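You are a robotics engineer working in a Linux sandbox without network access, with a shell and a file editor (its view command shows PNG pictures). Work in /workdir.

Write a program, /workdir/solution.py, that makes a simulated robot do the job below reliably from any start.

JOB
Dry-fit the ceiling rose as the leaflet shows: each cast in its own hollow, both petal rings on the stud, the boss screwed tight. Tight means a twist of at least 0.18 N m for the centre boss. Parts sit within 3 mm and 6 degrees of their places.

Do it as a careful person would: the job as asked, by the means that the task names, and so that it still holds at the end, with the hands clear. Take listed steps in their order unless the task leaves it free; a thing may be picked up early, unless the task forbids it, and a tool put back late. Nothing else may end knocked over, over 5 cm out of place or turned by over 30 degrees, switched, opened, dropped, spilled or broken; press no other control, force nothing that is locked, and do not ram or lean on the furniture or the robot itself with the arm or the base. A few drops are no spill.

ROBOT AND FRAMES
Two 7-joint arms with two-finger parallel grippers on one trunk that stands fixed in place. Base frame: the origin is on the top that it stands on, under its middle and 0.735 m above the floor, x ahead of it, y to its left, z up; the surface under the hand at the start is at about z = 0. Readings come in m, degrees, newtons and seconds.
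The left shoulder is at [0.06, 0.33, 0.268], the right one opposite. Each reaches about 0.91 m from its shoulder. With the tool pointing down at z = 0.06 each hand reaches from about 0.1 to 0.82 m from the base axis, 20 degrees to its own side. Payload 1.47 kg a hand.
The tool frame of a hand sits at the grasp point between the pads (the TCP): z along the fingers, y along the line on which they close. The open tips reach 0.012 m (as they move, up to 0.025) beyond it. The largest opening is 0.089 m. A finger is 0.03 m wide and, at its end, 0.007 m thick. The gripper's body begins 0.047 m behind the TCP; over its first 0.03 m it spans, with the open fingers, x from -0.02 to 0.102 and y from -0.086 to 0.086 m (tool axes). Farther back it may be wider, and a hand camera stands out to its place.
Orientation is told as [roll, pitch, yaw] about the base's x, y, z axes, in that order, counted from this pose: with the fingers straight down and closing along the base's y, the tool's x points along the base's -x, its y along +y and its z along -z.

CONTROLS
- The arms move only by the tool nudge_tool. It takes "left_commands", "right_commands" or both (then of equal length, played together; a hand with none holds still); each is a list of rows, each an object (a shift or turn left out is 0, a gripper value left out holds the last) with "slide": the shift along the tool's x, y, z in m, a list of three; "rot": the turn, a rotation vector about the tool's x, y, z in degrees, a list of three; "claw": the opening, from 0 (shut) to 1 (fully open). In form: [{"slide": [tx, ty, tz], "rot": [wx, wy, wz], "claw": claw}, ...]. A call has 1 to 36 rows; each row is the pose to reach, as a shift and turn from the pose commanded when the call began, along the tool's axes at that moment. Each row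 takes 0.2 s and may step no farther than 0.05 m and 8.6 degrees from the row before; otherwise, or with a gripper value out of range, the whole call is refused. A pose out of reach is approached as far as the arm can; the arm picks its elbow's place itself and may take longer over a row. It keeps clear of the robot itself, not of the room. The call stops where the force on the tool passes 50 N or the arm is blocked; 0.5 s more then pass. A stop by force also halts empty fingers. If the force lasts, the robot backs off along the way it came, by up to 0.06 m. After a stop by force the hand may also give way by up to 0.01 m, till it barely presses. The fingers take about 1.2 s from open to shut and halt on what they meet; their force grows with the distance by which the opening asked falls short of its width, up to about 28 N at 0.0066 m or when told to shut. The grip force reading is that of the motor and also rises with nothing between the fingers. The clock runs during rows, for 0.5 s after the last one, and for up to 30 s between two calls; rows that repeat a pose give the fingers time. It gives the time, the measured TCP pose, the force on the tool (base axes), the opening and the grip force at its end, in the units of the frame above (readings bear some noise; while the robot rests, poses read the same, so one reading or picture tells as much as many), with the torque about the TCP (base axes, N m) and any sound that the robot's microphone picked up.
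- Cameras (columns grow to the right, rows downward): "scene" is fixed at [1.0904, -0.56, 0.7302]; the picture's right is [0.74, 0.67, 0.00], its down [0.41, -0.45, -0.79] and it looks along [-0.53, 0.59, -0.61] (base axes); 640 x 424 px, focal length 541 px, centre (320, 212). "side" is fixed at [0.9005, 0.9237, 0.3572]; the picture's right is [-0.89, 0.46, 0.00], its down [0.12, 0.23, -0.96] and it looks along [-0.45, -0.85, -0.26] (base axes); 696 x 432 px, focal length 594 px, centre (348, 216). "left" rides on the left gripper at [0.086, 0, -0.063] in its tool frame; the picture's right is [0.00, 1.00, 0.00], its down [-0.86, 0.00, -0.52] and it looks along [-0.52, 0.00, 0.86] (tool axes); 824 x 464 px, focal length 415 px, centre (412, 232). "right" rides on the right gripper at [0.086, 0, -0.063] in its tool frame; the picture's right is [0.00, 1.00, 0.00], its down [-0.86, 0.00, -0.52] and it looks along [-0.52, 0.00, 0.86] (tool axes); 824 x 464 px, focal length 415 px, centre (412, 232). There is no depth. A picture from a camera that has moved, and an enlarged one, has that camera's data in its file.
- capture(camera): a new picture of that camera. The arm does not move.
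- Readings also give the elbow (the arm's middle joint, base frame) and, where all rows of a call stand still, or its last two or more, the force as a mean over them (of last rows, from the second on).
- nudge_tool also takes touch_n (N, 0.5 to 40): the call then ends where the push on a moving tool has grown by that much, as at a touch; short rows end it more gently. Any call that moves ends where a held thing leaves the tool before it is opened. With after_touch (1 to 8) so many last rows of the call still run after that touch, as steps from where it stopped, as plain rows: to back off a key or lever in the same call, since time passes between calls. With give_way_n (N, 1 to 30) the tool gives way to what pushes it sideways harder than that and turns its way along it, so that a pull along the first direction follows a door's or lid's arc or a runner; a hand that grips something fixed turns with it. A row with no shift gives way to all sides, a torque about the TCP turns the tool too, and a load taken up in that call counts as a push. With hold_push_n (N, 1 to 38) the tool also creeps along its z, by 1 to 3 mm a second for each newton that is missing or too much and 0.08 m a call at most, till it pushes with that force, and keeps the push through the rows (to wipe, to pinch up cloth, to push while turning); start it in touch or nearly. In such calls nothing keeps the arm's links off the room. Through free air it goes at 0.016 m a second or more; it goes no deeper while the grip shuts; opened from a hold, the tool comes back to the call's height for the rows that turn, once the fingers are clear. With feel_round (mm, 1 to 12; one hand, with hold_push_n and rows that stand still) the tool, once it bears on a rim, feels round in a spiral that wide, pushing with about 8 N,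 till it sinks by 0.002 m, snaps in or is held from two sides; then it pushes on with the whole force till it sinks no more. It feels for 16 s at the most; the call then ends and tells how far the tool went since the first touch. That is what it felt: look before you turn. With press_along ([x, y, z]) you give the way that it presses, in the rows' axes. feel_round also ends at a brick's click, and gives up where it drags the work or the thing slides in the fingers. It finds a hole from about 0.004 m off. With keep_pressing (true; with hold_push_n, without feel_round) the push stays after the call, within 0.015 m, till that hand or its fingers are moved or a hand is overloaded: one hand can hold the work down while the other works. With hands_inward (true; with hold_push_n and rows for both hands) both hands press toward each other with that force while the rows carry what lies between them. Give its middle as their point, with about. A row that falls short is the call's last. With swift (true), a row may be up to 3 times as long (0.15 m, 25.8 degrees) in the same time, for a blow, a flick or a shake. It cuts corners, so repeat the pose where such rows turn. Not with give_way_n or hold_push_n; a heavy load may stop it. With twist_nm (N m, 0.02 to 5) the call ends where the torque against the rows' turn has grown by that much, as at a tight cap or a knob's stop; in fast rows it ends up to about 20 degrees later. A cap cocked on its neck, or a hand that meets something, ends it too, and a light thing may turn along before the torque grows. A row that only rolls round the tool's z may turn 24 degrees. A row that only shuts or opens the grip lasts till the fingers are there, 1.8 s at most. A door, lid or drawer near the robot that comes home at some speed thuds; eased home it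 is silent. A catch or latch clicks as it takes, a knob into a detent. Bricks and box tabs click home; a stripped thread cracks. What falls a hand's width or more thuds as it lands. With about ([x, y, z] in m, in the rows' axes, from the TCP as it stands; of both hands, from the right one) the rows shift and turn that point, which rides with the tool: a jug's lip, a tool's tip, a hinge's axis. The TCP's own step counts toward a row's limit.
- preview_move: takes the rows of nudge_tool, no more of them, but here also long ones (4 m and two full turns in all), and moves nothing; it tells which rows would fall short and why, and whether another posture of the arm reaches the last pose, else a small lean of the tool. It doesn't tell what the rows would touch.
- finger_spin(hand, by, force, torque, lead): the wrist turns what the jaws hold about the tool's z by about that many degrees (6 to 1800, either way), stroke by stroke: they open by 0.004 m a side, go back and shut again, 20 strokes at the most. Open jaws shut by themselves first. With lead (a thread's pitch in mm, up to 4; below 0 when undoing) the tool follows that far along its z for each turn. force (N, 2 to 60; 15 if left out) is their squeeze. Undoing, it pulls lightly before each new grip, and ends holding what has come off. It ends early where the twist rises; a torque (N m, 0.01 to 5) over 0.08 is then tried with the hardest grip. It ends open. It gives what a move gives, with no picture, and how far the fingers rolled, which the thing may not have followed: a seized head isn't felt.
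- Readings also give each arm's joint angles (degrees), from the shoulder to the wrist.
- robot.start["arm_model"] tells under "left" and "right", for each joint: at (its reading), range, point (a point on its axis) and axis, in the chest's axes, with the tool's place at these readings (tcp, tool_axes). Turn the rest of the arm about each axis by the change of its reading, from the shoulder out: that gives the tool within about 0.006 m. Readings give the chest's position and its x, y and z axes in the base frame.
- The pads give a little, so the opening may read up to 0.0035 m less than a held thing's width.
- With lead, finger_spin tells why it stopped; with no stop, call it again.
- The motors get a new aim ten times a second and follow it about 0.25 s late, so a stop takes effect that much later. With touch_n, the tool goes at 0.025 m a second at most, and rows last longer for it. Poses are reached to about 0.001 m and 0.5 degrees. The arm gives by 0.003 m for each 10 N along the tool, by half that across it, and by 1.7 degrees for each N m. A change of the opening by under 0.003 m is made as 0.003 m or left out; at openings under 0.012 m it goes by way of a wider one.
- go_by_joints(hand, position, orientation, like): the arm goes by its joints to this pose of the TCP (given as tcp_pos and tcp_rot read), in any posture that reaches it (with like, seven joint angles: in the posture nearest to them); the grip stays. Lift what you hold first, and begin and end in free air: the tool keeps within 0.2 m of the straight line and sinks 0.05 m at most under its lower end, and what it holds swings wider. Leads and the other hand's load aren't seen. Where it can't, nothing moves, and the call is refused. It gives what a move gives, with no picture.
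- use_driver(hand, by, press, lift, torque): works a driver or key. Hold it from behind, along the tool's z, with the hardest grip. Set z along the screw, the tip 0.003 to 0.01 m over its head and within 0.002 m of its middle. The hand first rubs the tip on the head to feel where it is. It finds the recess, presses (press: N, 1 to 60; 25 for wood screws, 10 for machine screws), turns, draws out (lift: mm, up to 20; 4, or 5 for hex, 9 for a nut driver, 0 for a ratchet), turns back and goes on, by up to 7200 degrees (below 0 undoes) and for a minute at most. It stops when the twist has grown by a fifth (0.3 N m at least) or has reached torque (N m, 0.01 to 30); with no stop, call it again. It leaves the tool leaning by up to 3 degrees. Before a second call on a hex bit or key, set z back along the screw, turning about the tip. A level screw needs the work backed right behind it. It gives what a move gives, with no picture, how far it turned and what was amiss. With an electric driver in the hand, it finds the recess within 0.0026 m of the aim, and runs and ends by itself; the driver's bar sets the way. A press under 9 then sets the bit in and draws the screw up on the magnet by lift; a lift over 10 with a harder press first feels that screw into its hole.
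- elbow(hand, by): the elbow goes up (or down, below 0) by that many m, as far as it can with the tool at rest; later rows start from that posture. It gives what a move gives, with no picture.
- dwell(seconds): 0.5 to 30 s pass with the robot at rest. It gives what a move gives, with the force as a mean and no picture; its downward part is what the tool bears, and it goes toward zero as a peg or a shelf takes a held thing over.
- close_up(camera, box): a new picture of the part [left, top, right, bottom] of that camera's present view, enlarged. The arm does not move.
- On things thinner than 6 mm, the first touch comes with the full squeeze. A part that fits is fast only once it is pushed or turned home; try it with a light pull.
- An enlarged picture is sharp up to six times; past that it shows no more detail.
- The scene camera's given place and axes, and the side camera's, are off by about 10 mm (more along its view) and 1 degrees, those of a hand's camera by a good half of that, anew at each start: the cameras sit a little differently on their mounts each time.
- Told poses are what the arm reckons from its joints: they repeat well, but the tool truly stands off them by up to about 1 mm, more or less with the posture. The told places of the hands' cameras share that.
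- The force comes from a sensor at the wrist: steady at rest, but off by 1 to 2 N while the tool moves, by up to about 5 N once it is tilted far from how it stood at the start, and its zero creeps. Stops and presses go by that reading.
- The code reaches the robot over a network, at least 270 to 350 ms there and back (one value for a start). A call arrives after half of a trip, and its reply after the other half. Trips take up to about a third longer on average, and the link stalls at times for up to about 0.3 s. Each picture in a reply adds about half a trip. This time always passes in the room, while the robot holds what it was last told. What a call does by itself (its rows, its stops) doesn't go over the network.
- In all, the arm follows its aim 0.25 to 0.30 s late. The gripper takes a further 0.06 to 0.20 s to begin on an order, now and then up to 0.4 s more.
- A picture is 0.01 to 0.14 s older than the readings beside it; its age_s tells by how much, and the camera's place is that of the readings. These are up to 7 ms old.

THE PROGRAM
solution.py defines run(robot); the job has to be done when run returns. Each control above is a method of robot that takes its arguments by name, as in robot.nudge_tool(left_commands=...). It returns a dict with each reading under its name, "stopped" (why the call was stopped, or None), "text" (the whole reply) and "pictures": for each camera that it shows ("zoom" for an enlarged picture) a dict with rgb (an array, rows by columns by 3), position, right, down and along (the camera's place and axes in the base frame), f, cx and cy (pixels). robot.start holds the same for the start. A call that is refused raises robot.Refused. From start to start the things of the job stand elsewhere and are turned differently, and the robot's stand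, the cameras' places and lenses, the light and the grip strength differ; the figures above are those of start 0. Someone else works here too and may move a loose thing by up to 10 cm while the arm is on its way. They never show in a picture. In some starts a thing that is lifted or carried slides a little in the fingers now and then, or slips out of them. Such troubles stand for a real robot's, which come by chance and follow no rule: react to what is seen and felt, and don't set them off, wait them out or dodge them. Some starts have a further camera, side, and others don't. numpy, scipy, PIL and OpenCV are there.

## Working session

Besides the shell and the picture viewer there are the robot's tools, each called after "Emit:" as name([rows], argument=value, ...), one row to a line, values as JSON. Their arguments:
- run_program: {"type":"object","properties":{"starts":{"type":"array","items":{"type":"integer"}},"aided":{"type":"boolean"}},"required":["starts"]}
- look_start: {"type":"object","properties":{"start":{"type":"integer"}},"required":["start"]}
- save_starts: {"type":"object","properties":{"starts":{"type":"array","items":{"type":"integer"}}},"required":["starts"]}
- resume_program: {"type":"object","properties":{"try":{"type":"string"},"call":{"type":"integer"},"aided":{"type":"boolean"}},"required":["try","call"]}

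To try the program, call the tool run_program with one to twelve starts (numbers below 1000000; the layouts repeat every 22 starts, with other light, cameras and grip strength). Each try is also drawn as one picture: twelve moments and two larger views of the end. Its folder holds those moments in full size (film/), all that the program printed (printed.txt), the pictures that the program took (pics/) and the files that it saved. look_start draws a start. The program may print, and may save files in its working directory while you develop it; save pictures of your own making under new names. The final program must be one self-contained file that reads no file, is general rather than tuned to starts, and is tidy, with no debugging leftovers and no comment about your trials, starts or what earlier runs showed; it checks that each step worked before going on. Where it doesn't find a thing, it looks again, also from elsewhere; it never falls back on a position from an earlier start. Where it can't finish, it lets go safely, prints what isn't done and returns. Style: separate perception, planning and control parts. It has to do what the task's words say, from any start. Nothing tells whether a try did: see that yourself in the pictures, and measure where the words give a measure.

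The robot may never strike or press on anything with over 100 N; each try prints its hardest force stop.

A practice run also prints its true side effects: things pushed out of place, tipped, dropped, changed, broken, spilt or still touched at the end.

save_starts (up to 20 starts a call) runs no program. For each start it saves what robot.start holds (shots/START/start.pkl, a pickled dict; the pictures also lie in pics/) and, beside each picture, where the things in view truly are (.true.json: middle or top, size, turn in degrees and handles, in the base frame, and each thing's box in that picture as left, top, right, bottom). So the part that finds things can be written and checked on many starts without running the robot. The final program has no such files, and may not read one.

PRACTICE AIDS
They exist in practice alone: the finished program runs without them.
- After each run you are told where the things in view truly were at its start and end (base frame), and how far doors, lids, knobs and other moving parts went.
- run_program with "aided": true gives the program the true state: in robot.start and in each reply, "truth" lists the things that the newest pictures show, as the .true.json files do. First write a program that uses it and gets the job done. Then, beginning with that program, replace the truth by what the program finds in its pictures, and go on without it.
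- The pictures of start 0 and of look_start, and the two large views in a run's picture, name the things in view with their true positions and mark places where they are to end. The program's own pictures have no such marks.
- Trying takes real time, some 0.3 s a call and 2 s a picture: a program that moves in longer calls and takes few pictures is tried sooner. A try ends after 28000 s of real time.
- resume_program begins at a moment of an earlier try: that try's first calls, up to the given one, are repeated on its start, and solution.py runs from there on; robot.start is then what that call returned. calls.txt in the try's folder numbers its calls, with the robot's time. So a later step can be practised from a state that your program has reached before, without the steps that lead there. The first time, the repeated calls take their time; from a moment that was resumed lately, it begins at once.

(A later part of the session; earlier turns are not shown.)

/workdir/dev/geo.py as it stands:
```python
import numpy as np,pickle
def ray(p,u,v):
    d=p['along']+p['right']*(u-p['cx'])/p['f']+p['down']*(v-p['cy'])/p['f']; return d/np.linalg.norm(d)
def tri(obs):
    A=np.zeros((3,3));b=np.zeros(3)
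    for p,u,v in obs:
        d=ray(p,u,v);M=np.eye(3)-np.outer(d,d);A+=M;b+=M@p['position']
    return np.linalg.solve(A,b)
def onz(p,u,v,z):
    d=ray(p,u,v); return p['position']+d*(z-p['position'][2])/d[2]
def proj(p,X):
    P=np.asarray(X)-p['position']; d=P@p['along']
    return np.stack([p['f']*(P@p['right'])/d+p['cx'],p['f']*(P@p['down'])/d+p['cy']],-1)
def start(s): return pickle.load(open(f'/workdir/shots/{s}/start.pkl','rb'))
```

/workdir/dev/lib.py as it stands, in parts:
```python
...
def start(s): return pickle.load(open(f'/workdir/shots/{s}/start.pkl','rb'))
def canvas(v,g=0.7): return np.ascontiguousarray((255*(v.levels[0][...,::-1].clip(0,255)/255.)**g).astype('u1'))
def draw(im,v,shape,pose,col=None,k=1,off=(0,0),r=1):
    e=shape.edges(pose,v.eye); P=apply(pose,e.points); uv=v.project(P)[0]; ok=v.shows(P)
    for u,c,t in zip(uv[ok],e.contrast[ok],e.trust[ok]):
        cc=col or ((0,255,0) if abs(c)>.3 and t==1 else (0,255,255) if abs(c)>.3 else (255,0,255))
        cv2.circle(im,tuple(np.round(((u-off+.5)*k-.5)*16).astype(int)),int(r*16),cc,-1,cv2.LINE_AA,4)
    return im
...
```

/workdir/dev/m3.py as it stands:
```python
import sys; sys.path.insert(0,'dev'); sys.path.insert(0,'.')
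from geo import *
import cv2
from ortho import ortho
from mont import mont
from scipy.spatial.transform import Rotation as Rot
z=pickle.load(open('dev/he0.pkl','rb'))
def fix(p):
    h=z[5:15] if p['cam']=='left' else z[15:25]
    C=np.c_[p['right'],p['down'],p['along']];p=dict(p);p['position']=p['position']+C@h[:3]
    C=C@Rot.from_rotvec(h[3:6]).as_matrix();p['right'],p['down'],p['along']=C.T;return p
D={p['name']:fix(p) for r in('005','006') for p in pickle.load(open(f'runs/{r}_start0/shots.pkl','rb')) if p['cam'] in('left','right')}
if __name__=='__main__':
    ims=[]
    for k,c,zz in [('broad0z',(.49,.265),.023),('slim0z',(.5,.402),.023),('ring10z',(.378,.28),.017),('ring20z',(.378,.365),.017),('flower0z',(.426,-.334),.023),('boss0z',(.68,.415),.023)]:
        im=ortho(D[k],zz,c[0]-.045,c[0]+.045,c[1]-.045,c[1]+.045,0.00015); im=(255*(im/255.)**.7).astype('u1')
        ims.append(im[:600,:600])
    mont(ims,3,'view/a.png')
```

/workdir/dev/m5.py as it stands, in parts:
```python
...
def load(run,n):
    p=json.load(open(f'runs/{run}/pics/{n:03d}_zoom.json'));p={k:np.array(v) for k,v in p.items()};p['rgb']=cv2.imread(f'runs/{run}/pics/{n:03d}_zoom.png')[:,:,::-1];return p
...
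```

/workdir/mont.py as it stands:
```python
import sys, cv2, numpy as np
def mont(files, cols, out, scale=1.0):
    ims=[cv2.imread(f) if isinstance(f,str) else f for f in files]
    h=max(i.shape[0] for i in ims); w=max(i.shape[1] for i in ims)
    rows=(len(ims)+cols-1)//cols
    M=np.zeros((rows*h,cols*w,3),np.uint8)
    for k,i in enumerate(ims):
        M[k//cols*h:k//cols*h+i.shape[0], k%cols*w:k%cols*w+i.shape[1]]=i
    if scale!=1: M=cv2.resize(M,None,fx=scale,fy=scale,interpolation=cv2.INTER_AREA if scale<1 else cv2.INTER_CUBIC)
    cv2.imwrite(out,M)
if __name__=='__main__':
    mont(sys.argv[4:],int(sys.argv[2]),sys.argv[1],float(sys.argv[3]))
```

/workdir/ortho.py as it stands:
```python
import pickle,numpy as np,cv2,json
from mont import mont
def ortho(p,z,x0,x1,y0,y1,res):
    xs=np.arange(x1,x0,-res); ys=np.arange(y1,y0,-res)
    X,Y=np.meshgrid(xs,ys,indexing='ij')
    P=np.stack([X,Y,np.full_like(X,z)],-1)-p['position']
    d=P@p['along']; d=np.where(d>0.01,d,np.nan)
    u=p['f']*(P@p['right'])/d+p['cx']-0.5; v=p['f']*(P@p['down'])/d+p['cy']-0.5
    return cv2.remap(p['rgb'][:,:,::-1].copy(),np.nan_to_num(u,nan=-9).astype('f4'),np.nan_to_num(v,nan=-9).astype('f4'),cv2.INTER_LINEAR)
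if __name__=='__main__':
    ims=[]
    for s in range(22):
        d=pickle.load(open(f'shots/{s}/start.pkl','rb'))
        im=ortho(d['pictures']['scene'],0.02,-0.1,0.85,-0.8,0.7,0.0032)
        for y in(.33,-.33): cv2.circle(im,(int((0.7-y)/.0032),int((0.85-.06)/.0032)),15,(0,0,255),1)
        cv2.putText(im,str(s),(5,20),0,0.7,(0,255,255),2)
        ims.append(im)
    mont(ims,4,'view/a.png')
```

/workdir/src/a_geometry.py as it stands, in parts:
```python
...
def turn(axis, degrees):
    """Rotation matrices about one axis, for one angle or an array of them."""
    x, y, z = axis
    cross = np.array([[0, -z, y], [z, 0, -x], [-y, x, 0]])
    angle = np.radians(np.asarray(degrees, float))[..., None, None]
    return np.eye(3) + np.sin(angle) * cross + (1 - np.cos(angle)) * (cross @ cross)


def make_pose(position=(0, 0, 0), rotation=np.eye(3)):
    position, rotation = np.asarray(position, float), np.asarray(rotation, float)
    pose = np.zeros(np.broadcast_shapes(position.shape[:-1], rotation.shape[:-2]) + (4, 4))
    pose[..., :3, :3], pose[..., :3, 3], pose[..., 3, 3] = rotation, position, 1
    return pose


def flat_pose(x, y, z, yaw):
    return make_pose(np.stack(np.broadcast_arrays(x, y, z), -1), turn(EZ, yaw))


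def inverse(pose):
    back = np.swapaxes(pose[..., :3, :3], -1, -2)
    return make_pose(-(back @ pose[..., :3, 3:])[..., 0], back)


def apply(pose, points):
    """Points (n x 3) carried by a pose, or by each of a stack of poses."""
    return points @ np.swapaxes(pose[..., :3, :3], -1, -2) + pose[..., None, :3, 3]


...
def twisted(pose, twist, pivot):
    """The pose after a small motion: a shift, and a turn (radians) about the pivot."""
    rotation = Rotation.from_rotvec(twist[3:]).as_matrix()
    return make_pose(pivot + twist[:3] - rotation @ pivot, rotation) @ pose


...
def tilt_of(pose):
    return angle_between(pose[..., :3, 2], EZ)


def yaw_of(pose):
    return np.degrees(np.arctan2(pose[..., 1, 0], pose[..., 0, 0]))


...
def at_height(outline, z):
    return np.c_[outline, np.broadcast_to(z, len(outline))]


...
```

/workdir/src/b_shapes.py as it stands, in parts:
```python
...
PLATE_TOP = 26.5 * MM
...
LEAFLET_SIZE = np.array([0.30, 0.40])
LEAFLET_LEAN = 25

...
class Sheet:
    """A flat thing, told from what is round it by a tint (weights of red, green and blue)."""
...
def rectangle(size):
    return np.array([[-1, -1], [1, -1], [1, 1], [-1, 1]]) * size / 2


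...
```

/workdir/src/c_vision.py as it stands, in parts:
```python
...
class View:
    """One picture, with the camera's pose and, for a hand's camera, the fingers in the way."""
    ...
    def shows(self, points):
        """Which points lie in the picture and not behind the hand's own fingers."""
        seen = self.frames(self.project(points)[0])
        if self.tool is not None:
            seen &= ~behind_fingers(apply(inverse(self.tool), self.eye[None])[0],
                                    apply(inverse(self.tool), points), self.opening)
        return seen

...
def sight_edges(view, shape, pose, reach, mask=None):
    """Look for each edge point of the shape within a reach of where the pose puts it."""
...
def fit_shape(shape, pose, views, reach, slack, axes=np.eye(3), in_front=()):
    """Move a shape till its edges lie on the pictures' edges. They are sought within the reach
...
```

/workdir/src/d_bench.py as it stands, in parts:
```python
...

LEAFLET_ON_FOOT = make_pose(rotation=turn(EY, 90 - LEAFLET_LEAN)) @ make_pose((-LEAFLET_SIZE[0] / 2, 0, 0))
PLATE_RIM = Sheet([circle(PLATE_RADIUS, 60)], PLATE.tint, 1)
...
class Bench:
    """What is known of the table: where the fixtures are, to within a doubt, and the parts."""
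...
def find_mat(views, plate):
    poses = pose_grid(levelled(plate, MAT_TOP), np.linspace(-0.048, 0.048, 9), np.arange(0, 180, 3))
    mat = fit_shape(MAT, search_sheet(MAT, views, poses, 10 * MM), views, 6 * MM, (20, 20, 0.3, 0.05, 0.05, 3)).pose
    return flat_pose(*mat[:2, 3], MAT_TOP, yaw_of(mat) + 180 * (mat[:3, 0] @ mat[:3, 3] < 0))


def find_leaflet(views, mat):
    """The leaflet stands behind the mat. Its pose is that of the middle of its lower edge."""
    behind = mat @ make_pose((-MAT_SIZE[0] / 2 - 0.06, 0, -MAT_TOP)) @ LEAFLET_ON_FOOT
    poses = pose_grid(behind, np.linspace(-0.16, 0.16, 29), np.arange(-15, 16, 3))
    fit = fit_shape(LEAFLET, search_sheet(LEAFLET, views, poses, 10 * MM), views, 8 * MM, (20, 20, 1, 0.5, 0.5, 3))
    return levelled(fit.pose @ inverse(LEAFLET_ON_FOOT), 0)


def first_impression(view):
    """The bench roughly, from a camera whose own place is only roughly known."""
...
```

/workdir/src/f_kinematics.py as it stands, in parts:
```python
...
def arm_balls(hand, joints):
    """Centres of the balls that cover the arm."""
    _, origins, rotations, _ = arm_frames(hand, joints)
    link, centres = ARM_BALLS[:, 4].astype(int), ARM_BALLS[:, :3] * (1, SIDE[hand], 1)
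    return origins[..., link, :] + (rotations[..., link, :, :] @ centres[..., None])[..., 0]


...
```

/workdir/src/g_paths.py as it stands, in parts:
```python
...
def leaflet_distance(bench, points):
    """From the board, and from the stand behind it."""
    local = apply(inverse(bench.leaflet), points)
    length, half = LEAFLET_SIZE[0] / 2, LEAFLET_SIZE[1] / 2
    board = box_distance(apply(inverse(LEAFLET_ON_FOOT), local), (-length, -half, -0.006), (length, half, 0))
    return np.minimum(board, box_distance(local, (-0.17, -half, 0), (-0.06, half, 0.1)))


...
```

```bash
cd /workdir && cat > dev/t6.py <<'EOF'
exec(open('/workdir/dev/lib.py').read())
from m3 import fix
S=[p for r in ('005','006','008') for p in pickle.load(open(f'runs/{r}_start0/shots.pkl','rb')) if p['cam'] in HANDS]
b=first_impression(View(start(0)['pictures']['scene']))
V=[]
for p in S:
    v=View(fix(p)); n=v.shows(apply(b.leaflet@LEAFLET_ON_FOOT,LEAFLET.points)).sum()
    if n>25 and p['f']<420: V.append(v); print(p['name'],n,end='; ')
V=V[:9]
plate=flat_pose(.4902,.0393,PLATE_TOP,0); mat=find_mat(V,plate); print(mat[:3,3],yaw_of(mat))
lf=find_leaflet(V,mat); f=fit_shape(LEAFLET,lf@LEAFLET_ON_FOOT,V,6*MM,(20,20,20,5,5,3)); print(f.pose,f.score,tilt_of(f.pose))
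ims=[draw(draw(canvas(v),v,LEAFLET,f.pose,(0,0,255)),v,MAT,mat,(0,255,0)) for v in V]
mont(ims,3,'view/a.png',0.8)
EOF
python3 dev/t6.py
```

```text
plateL1 34; plateL2 42; plateL2 47; plateL3 33; plateL4 53; plateL5 58; plateL6 54; plateL8 37; stud 44; plateR1 41; plateR2 55; plateR3 31; plateR4 52; left0 30; left-45 30; left-90 30; left-135 30; left-180 30; [0.5002 0.0393 0.0095] 0.018882610547142808
[[ 0.4941  0.0115  0.8693  0.2144]
 [-0.0052  0.9999 -0.0103 -0.0069]
 [-0.8694  0.0006  0.4942  0.1345]
 [ 0.      0.      0.      1.    ]] 0.6779461039343255 60.38552322039808
```

View /workdir/view/a.png

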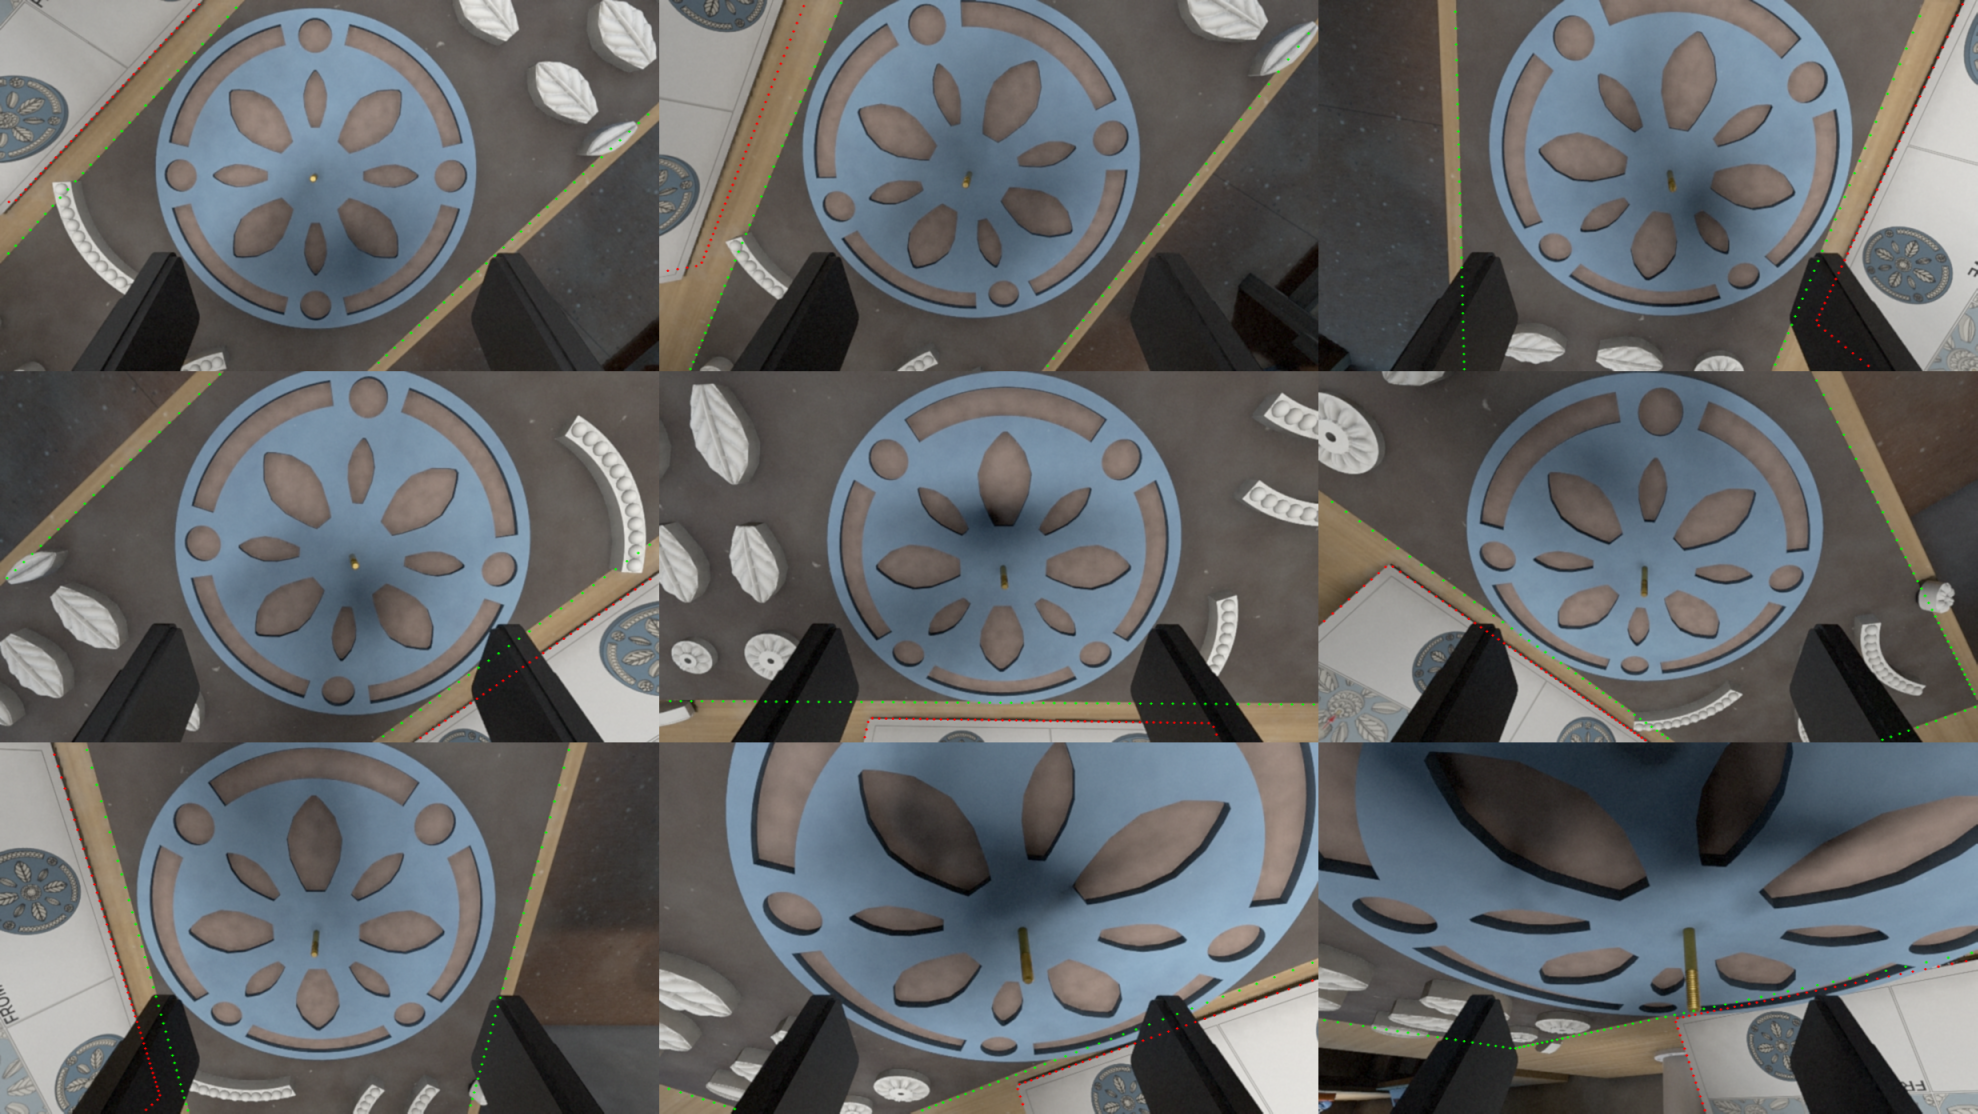

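```bash
cd /workdir && cat > dev/t7.py <<'EOF'
exec(open('/workdir/dev/lib.py').read())
# scene+side cameras registered on plate+mat; leaflet params fitted over all starts
data=[]
for s in range(24):
    d=start(s); v=View(d['pictures']['scene']); b=first_impression(v)
    for it in range(2):
        fp=fit_shape(PLATE,b.plate,[v],2*MM,(20,20,20,2,2,5)); mat=b.plate@flat_pose(0,0,0,round((yaw_of(b.mat)-yaw_of(b.plate))/90)*90)@make_pose((.01,0,MAT_TOP-PLATE_TOP))
        A=sight_edges(v,PLATE,b.plate,1.5*MM); B=sight_edges(v,MAT,mat,8*MM if it==0 else 3*MM)
        def f(x): return np.concatenate([(S.offset-np.sum(S.across*(x[:3]+np.cross(x[3:],S.points-b.plate[:3,3])),1))*S.strength/S.pixel for S in (A,B)])
        x=least_squares(f,np.zeros(6),loss='cauchy',f_scale=.5,x_scale=1e-3).x
        v.pose=inverse(twisted(np.eye(4),x,b.plate[:3,3]))@v.pose
    lf=find_leaflet([v],mat); data.append((s,v,lf))
L,W,lean,z0=.3,.4,25,0
for it in range(4):
    out=[]
    for s,v,lf in data:
        if s in (2,7,4,15,18): continue
        sh=Sheet([rectangle(np.array([L,W]))],LEAFLET.tint,.008); P=lf@make_pose((0,0,z0),turn(EY,90-lean))@make_pose((-L/2,0,0))
        P=fit_shape(sh,P,[v],10*MM,(20,20,.01,.01,.01,3)).pose; S=sight_edges(v,sh,P,8*MM); loc=apply(inverse(P),S.points); foot=P@make_pose((L/2,0,0))@make_pose(rotation=turn(EY,lean-90))
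        out.append((S,loc/[L,W,1],foot))
    def f(x):
        r=[]
        for k,(S,u,foot) in enumerate(out):
            y=x[4+3*k:7+3*k]; P=foot@flat_pose(y[0],y[1],x[3],y[2]*300)@make_pose(rotation=turn(EY,90-lean-x[2]*300))@make_pose((-(L+x[0])/2,0,0))
            r.append((S.offset-np.sum(S.across*(apply(P,u*[L+x[0],W+x[1],0])-S.points),1))*S.strength/S.pixel)
        return np.concatenate(r)
    x=least_squares(f,np.zeros(4+3*len(out)),loss='cauchy',f_scale=.7,x_scale=1e-3,max_nfev=25).x
    L+=x[0];W+=x[1];lean+=x[2]*300;z0+=x[3]; print(L,W,lean,z0,np.median(abs(f(x))))
EOF
python3 dev/t7.py
```

```text
0.3036135684435782 0.4100326301366746 29.3196565884437 -0.00482391570077773 0.5868202637160052
0.3051819389219283 0.4139072050142015 30.138125069376212 -0.00788568234910572 0.3923065630703362
0.3042184969185499 0.4141516542374885 30.41045681776972 -0.005477861324188142 0.2255015222577272
0.3044701362720456 0.4151198529836422 30.3432589983168 -0.006050647800186793 0.1853725637108601
```

```bash
cd /workdir && sed -i 's/^LEAFLET_SIZE = .*/LEAFLET_SIZE = np.array([0.30, 0.41])/; s/^LEAFLET_LEAN = 25/LEAFLET_LEAN = 30/' src/b_shapes.py && sed -i 's/^LEAFLET_ON_FOOT = make_pose(rotation=turn(EY, 90 - LEAFLET_LEAN))/LEAFLET_ON_FOOT = make_pose(3 * MM * EZ, turn(EY, 90 - LEAFLET_LEAN))/' src/d_bench.py && cat > dev/t8.py <<'EOF'
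exec(open('/workdir/dev/lib.py').read())
from m3 import fix
S=[p for r in ('006','008') for p in pickle.load(open(f'runs/{r}_start0/shots.pkl','rb')) if p['cam'] in HANDS and p['name'].startswith('plate')]
V=[View(fix(p)) for p in S]
plate=flat_pose(.4902,.0393,PLATE_TOP,0); mat=find_mat(V,plate); lf=find_leaflet(V,mat); print(lf[:3,3],yaw_of(lf))
b=Bench(plate,mat,lf,0)
print(apply(lf@LEAFLET_ON_FOOT,at_height(rectangle(LEAFLET_SIZE),0)))
def gap(b,h,q):
    d=leaflet_distance(b,arm_balls(h,np.array(q,float)))-ARM_BALLS[:,3]; k=d.argmin(); return round(d[k],3),ARM_BALLS[k].round(3).tolist()
for h,q in [('right',[7.1,60.4,89.8,57.1,-63.3,121.2,-175.6]),('right',[5.2,65.3,96.1,60.7,-69.1,121.6,-173.6]),('left',[-97.7,-69.7,77.8,78.2,57.3,114.1,114.6]),('left',[-104.6,-91.6,66.7,85.4,91,129.3,170.5]),('left',[-85.6,-96.2,75,140.3,90.6,96.5,135.4]),('left',[-118.6,-73.5,91.7,107.8,76.2,65.2,176.3])]: print(h,gap(b,h,q))
print([gap(b,'right',[a,-25,0,55,0,10,0])[0] for a in range(-120,61,15)])
for s in range(22):
    d=start(s); b=first_impression(View(d['pictures']['scene'])); C=apply(b.leaflet@LEAFLET_ON_FOOT,at_height(rectangle(LEAFLET_SIZE),0))
    print(s,C[[0,3],:2].round(3).tolist(),[gap(b,h,d[h+'_joint angles'])[0] for h in HANDS],[min(gap(b,h,[a,0,0,110,0,70,0])[0] for a in range(-60,61,10)) for h in HANDS],[np.round(d[h+'_joint angles'][:3]).tolist() for h in HANDS])
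EOF
python3 dev/t8.py | sed 's/np.float64//g'
```

```text
[ 0.2894 -0.0129  0.    ] -0.3295161194794078
[[ 0.1383 -0.2171  0.2628]
 [ 0.2883 -0.2179  0.003 ]
 [ 0.2906  0.1921  0.003 ]
 [ 0.1406  0.1929  0.2628]]
right ((-0.002), [0.014, 0.08, 0.085, 0.045, 1.0])
right ((-0.007), [0.014, 0.08, 0.085, 0.045, 1.0])
left ((0.006), [-0.012, 0.08, 0.118, 0.045, 1.0])
left ((-0.048), [0.015, 0.025, -0.02, 0.048, 2.0])
left ((-0.03), [0.012, 0.08, 0.118, 0.045, 1.0])
left ((0.0), [0.0, 0.0, 0.15, 0.05, 1.0])
[(0.077), (0.065), (0.045), (0.027), (0.013), (0.01), (0.012), (0.007), (0.015), (0.033), (0.054), (0.074), (0.077)]
0 [[0.119, -0.23], [0.122, 0.18]] [(0.051), (0.051)] [(0.034), (-0.013)] [[-63.0, -21.0, 34.0], [45.0, 5.0, 4.0]]
1 [[0.143, -0.225], [0.154, 0.184]] [(0.074), (0.068)] [(0.044), (0.004)] [[-83.0, -14.0, 64.0], [37.0, -12.0, 2.0]]
2 [[0.095, -0.201], [0.125, 0.208]] [(0.078), (0.04)] [(0.009), (0.006)] [[69.0, -26.0, -59.0], [40.0, -8.0, 2.0]]
3 [[0.12, -0.191], [0.145, 0.218]] [(0.075), (0.052)] [(0.011), (0.023)] [[-112.0, -22.0, 43.0], [26.0, 8.0, 14.0]]
4 [[0.136, -0.268], [0.131, 0.142]] [(0.134), (0.036)] [(0.073), (-0.031)] [[61.0, -31.0, -24.0], [46.0, -16.0, -8.0]]
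5 [[0.12, -0.236], [0.122, 0.174]] [(0.043), (0.03)] [(0.04), (-0.017)] [[-54.0, -35.0, 42.0], [26.0, -2.0, 5.0]]
6 [[0.417, -0.664], [0.152, -0.351]] [(0.529), (0.03)] [(0.294), (-0.0)] [[47.0, -10.0, -19.0], [86.0, -39.0, -54.0]]
7 [[0.149, -0.152], [0.162, 0.258]] [(0.063), (0.138)] [(-0.006), (0.07)] [[36.0, -38.0, -20.0], [80.0, -8.0, -36.0]]
8 [[0.127, -0.151], [0.141, 0.258]] [(-0.018), (0.075)] [(-0.022), (0.062)] [[-20.0, -31.0, 1.0], [18.0, 13.0, 20.0]]
9 [[0.119, -0.263], [0.095, 0.146]] [(0.08), (0.028)] [(0.06), (-0.038)] [[39.0, -18.0, -15.0], [51.0, -18.0, -13.0]]
10 [[0.133, -0.171], [0.105, 0.238]] [(-0.018), (0.074)] [(-0.025), (0.046)] [[2.0, -9.0, -17.0], [26.0, 6.0, 12.0]]
11 [[0.486, -0.675], [0.2, -0.381]] [(0.51), (0.061)] [(0.301), (0.052)] [[50.0, -18.0, -12.0], [18.0, 60.0, -101.0]]
12 [[0.134, -0.211], [0.098, 0.198]] [(0.064), (0.065)] [(0.01), (0.011)] [[55.0, -49.0, -31.0], [37.0, -8.0, 4.0]]
13 [[0.125, -0.195], [0.128, 0.215]] [(0.022), (0.065)] [(0.005), (0.021)] [[79.0, 64.0, -125.0], [38.0, -8.0, 3.0]]
14 [[0.118, -0.166], [0.18, 0.239]] [(0.023), (0.079)] [(0.019), (0.046)] [[-24.0, -12.0, 9.0], [38.0, -11.0, 1.0]]
15 [[0.15, -0.23], [0.115, 0.179]] [(0.094), (0.072)] [(0.033), (0.005)] [[58.0, -38.0, -32.0], [39.0, -12.0, -1.0]]
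16 [[0.119, -0.215], [0.166, 0.193]] [(0.045), (0.065)] [(0.043), (0.001)] [[-40.0, -13.0, 23.0], [49.0, -2.0, -17.0]]
17 [[0.116, -0.211], [0.097, 0.198]] [(0.078), (0.047)] [(0.009), (0.003)] [[81.0, -49.0, -45.0], [36.0, -8.0, 4.0]]
18 [[0.13, -0.177], [0.108, 0.232]] [(0.046), (0.071)] [(-0.019), (0.039)] [[51.0, -34.0, -30.0], [29.0, 5.0, 9.0]]
19 [[0.125, -0.235], [0.166, 0.172]] [(0.128), (0.05)] [(0.06), (-0.014)] [[76.0, -49.0, -40.0], [41.0, -10.0, -1.0]]
20 [[0.447, -0.634], [0.155, -0.347]] [(0.504), (0.032)] [(0.289), (-0.003)] [[36.0, -6.0, -6.0], [71.0, -19.0, -108.0]]
21 [[0.104, -0.201], [0.13, 0.208]] [(0.08), (0.033)] [(0.011), (0.008)] [[63.0, -31.0, -55.0], [26.0, 7.0, 14.0]]
```

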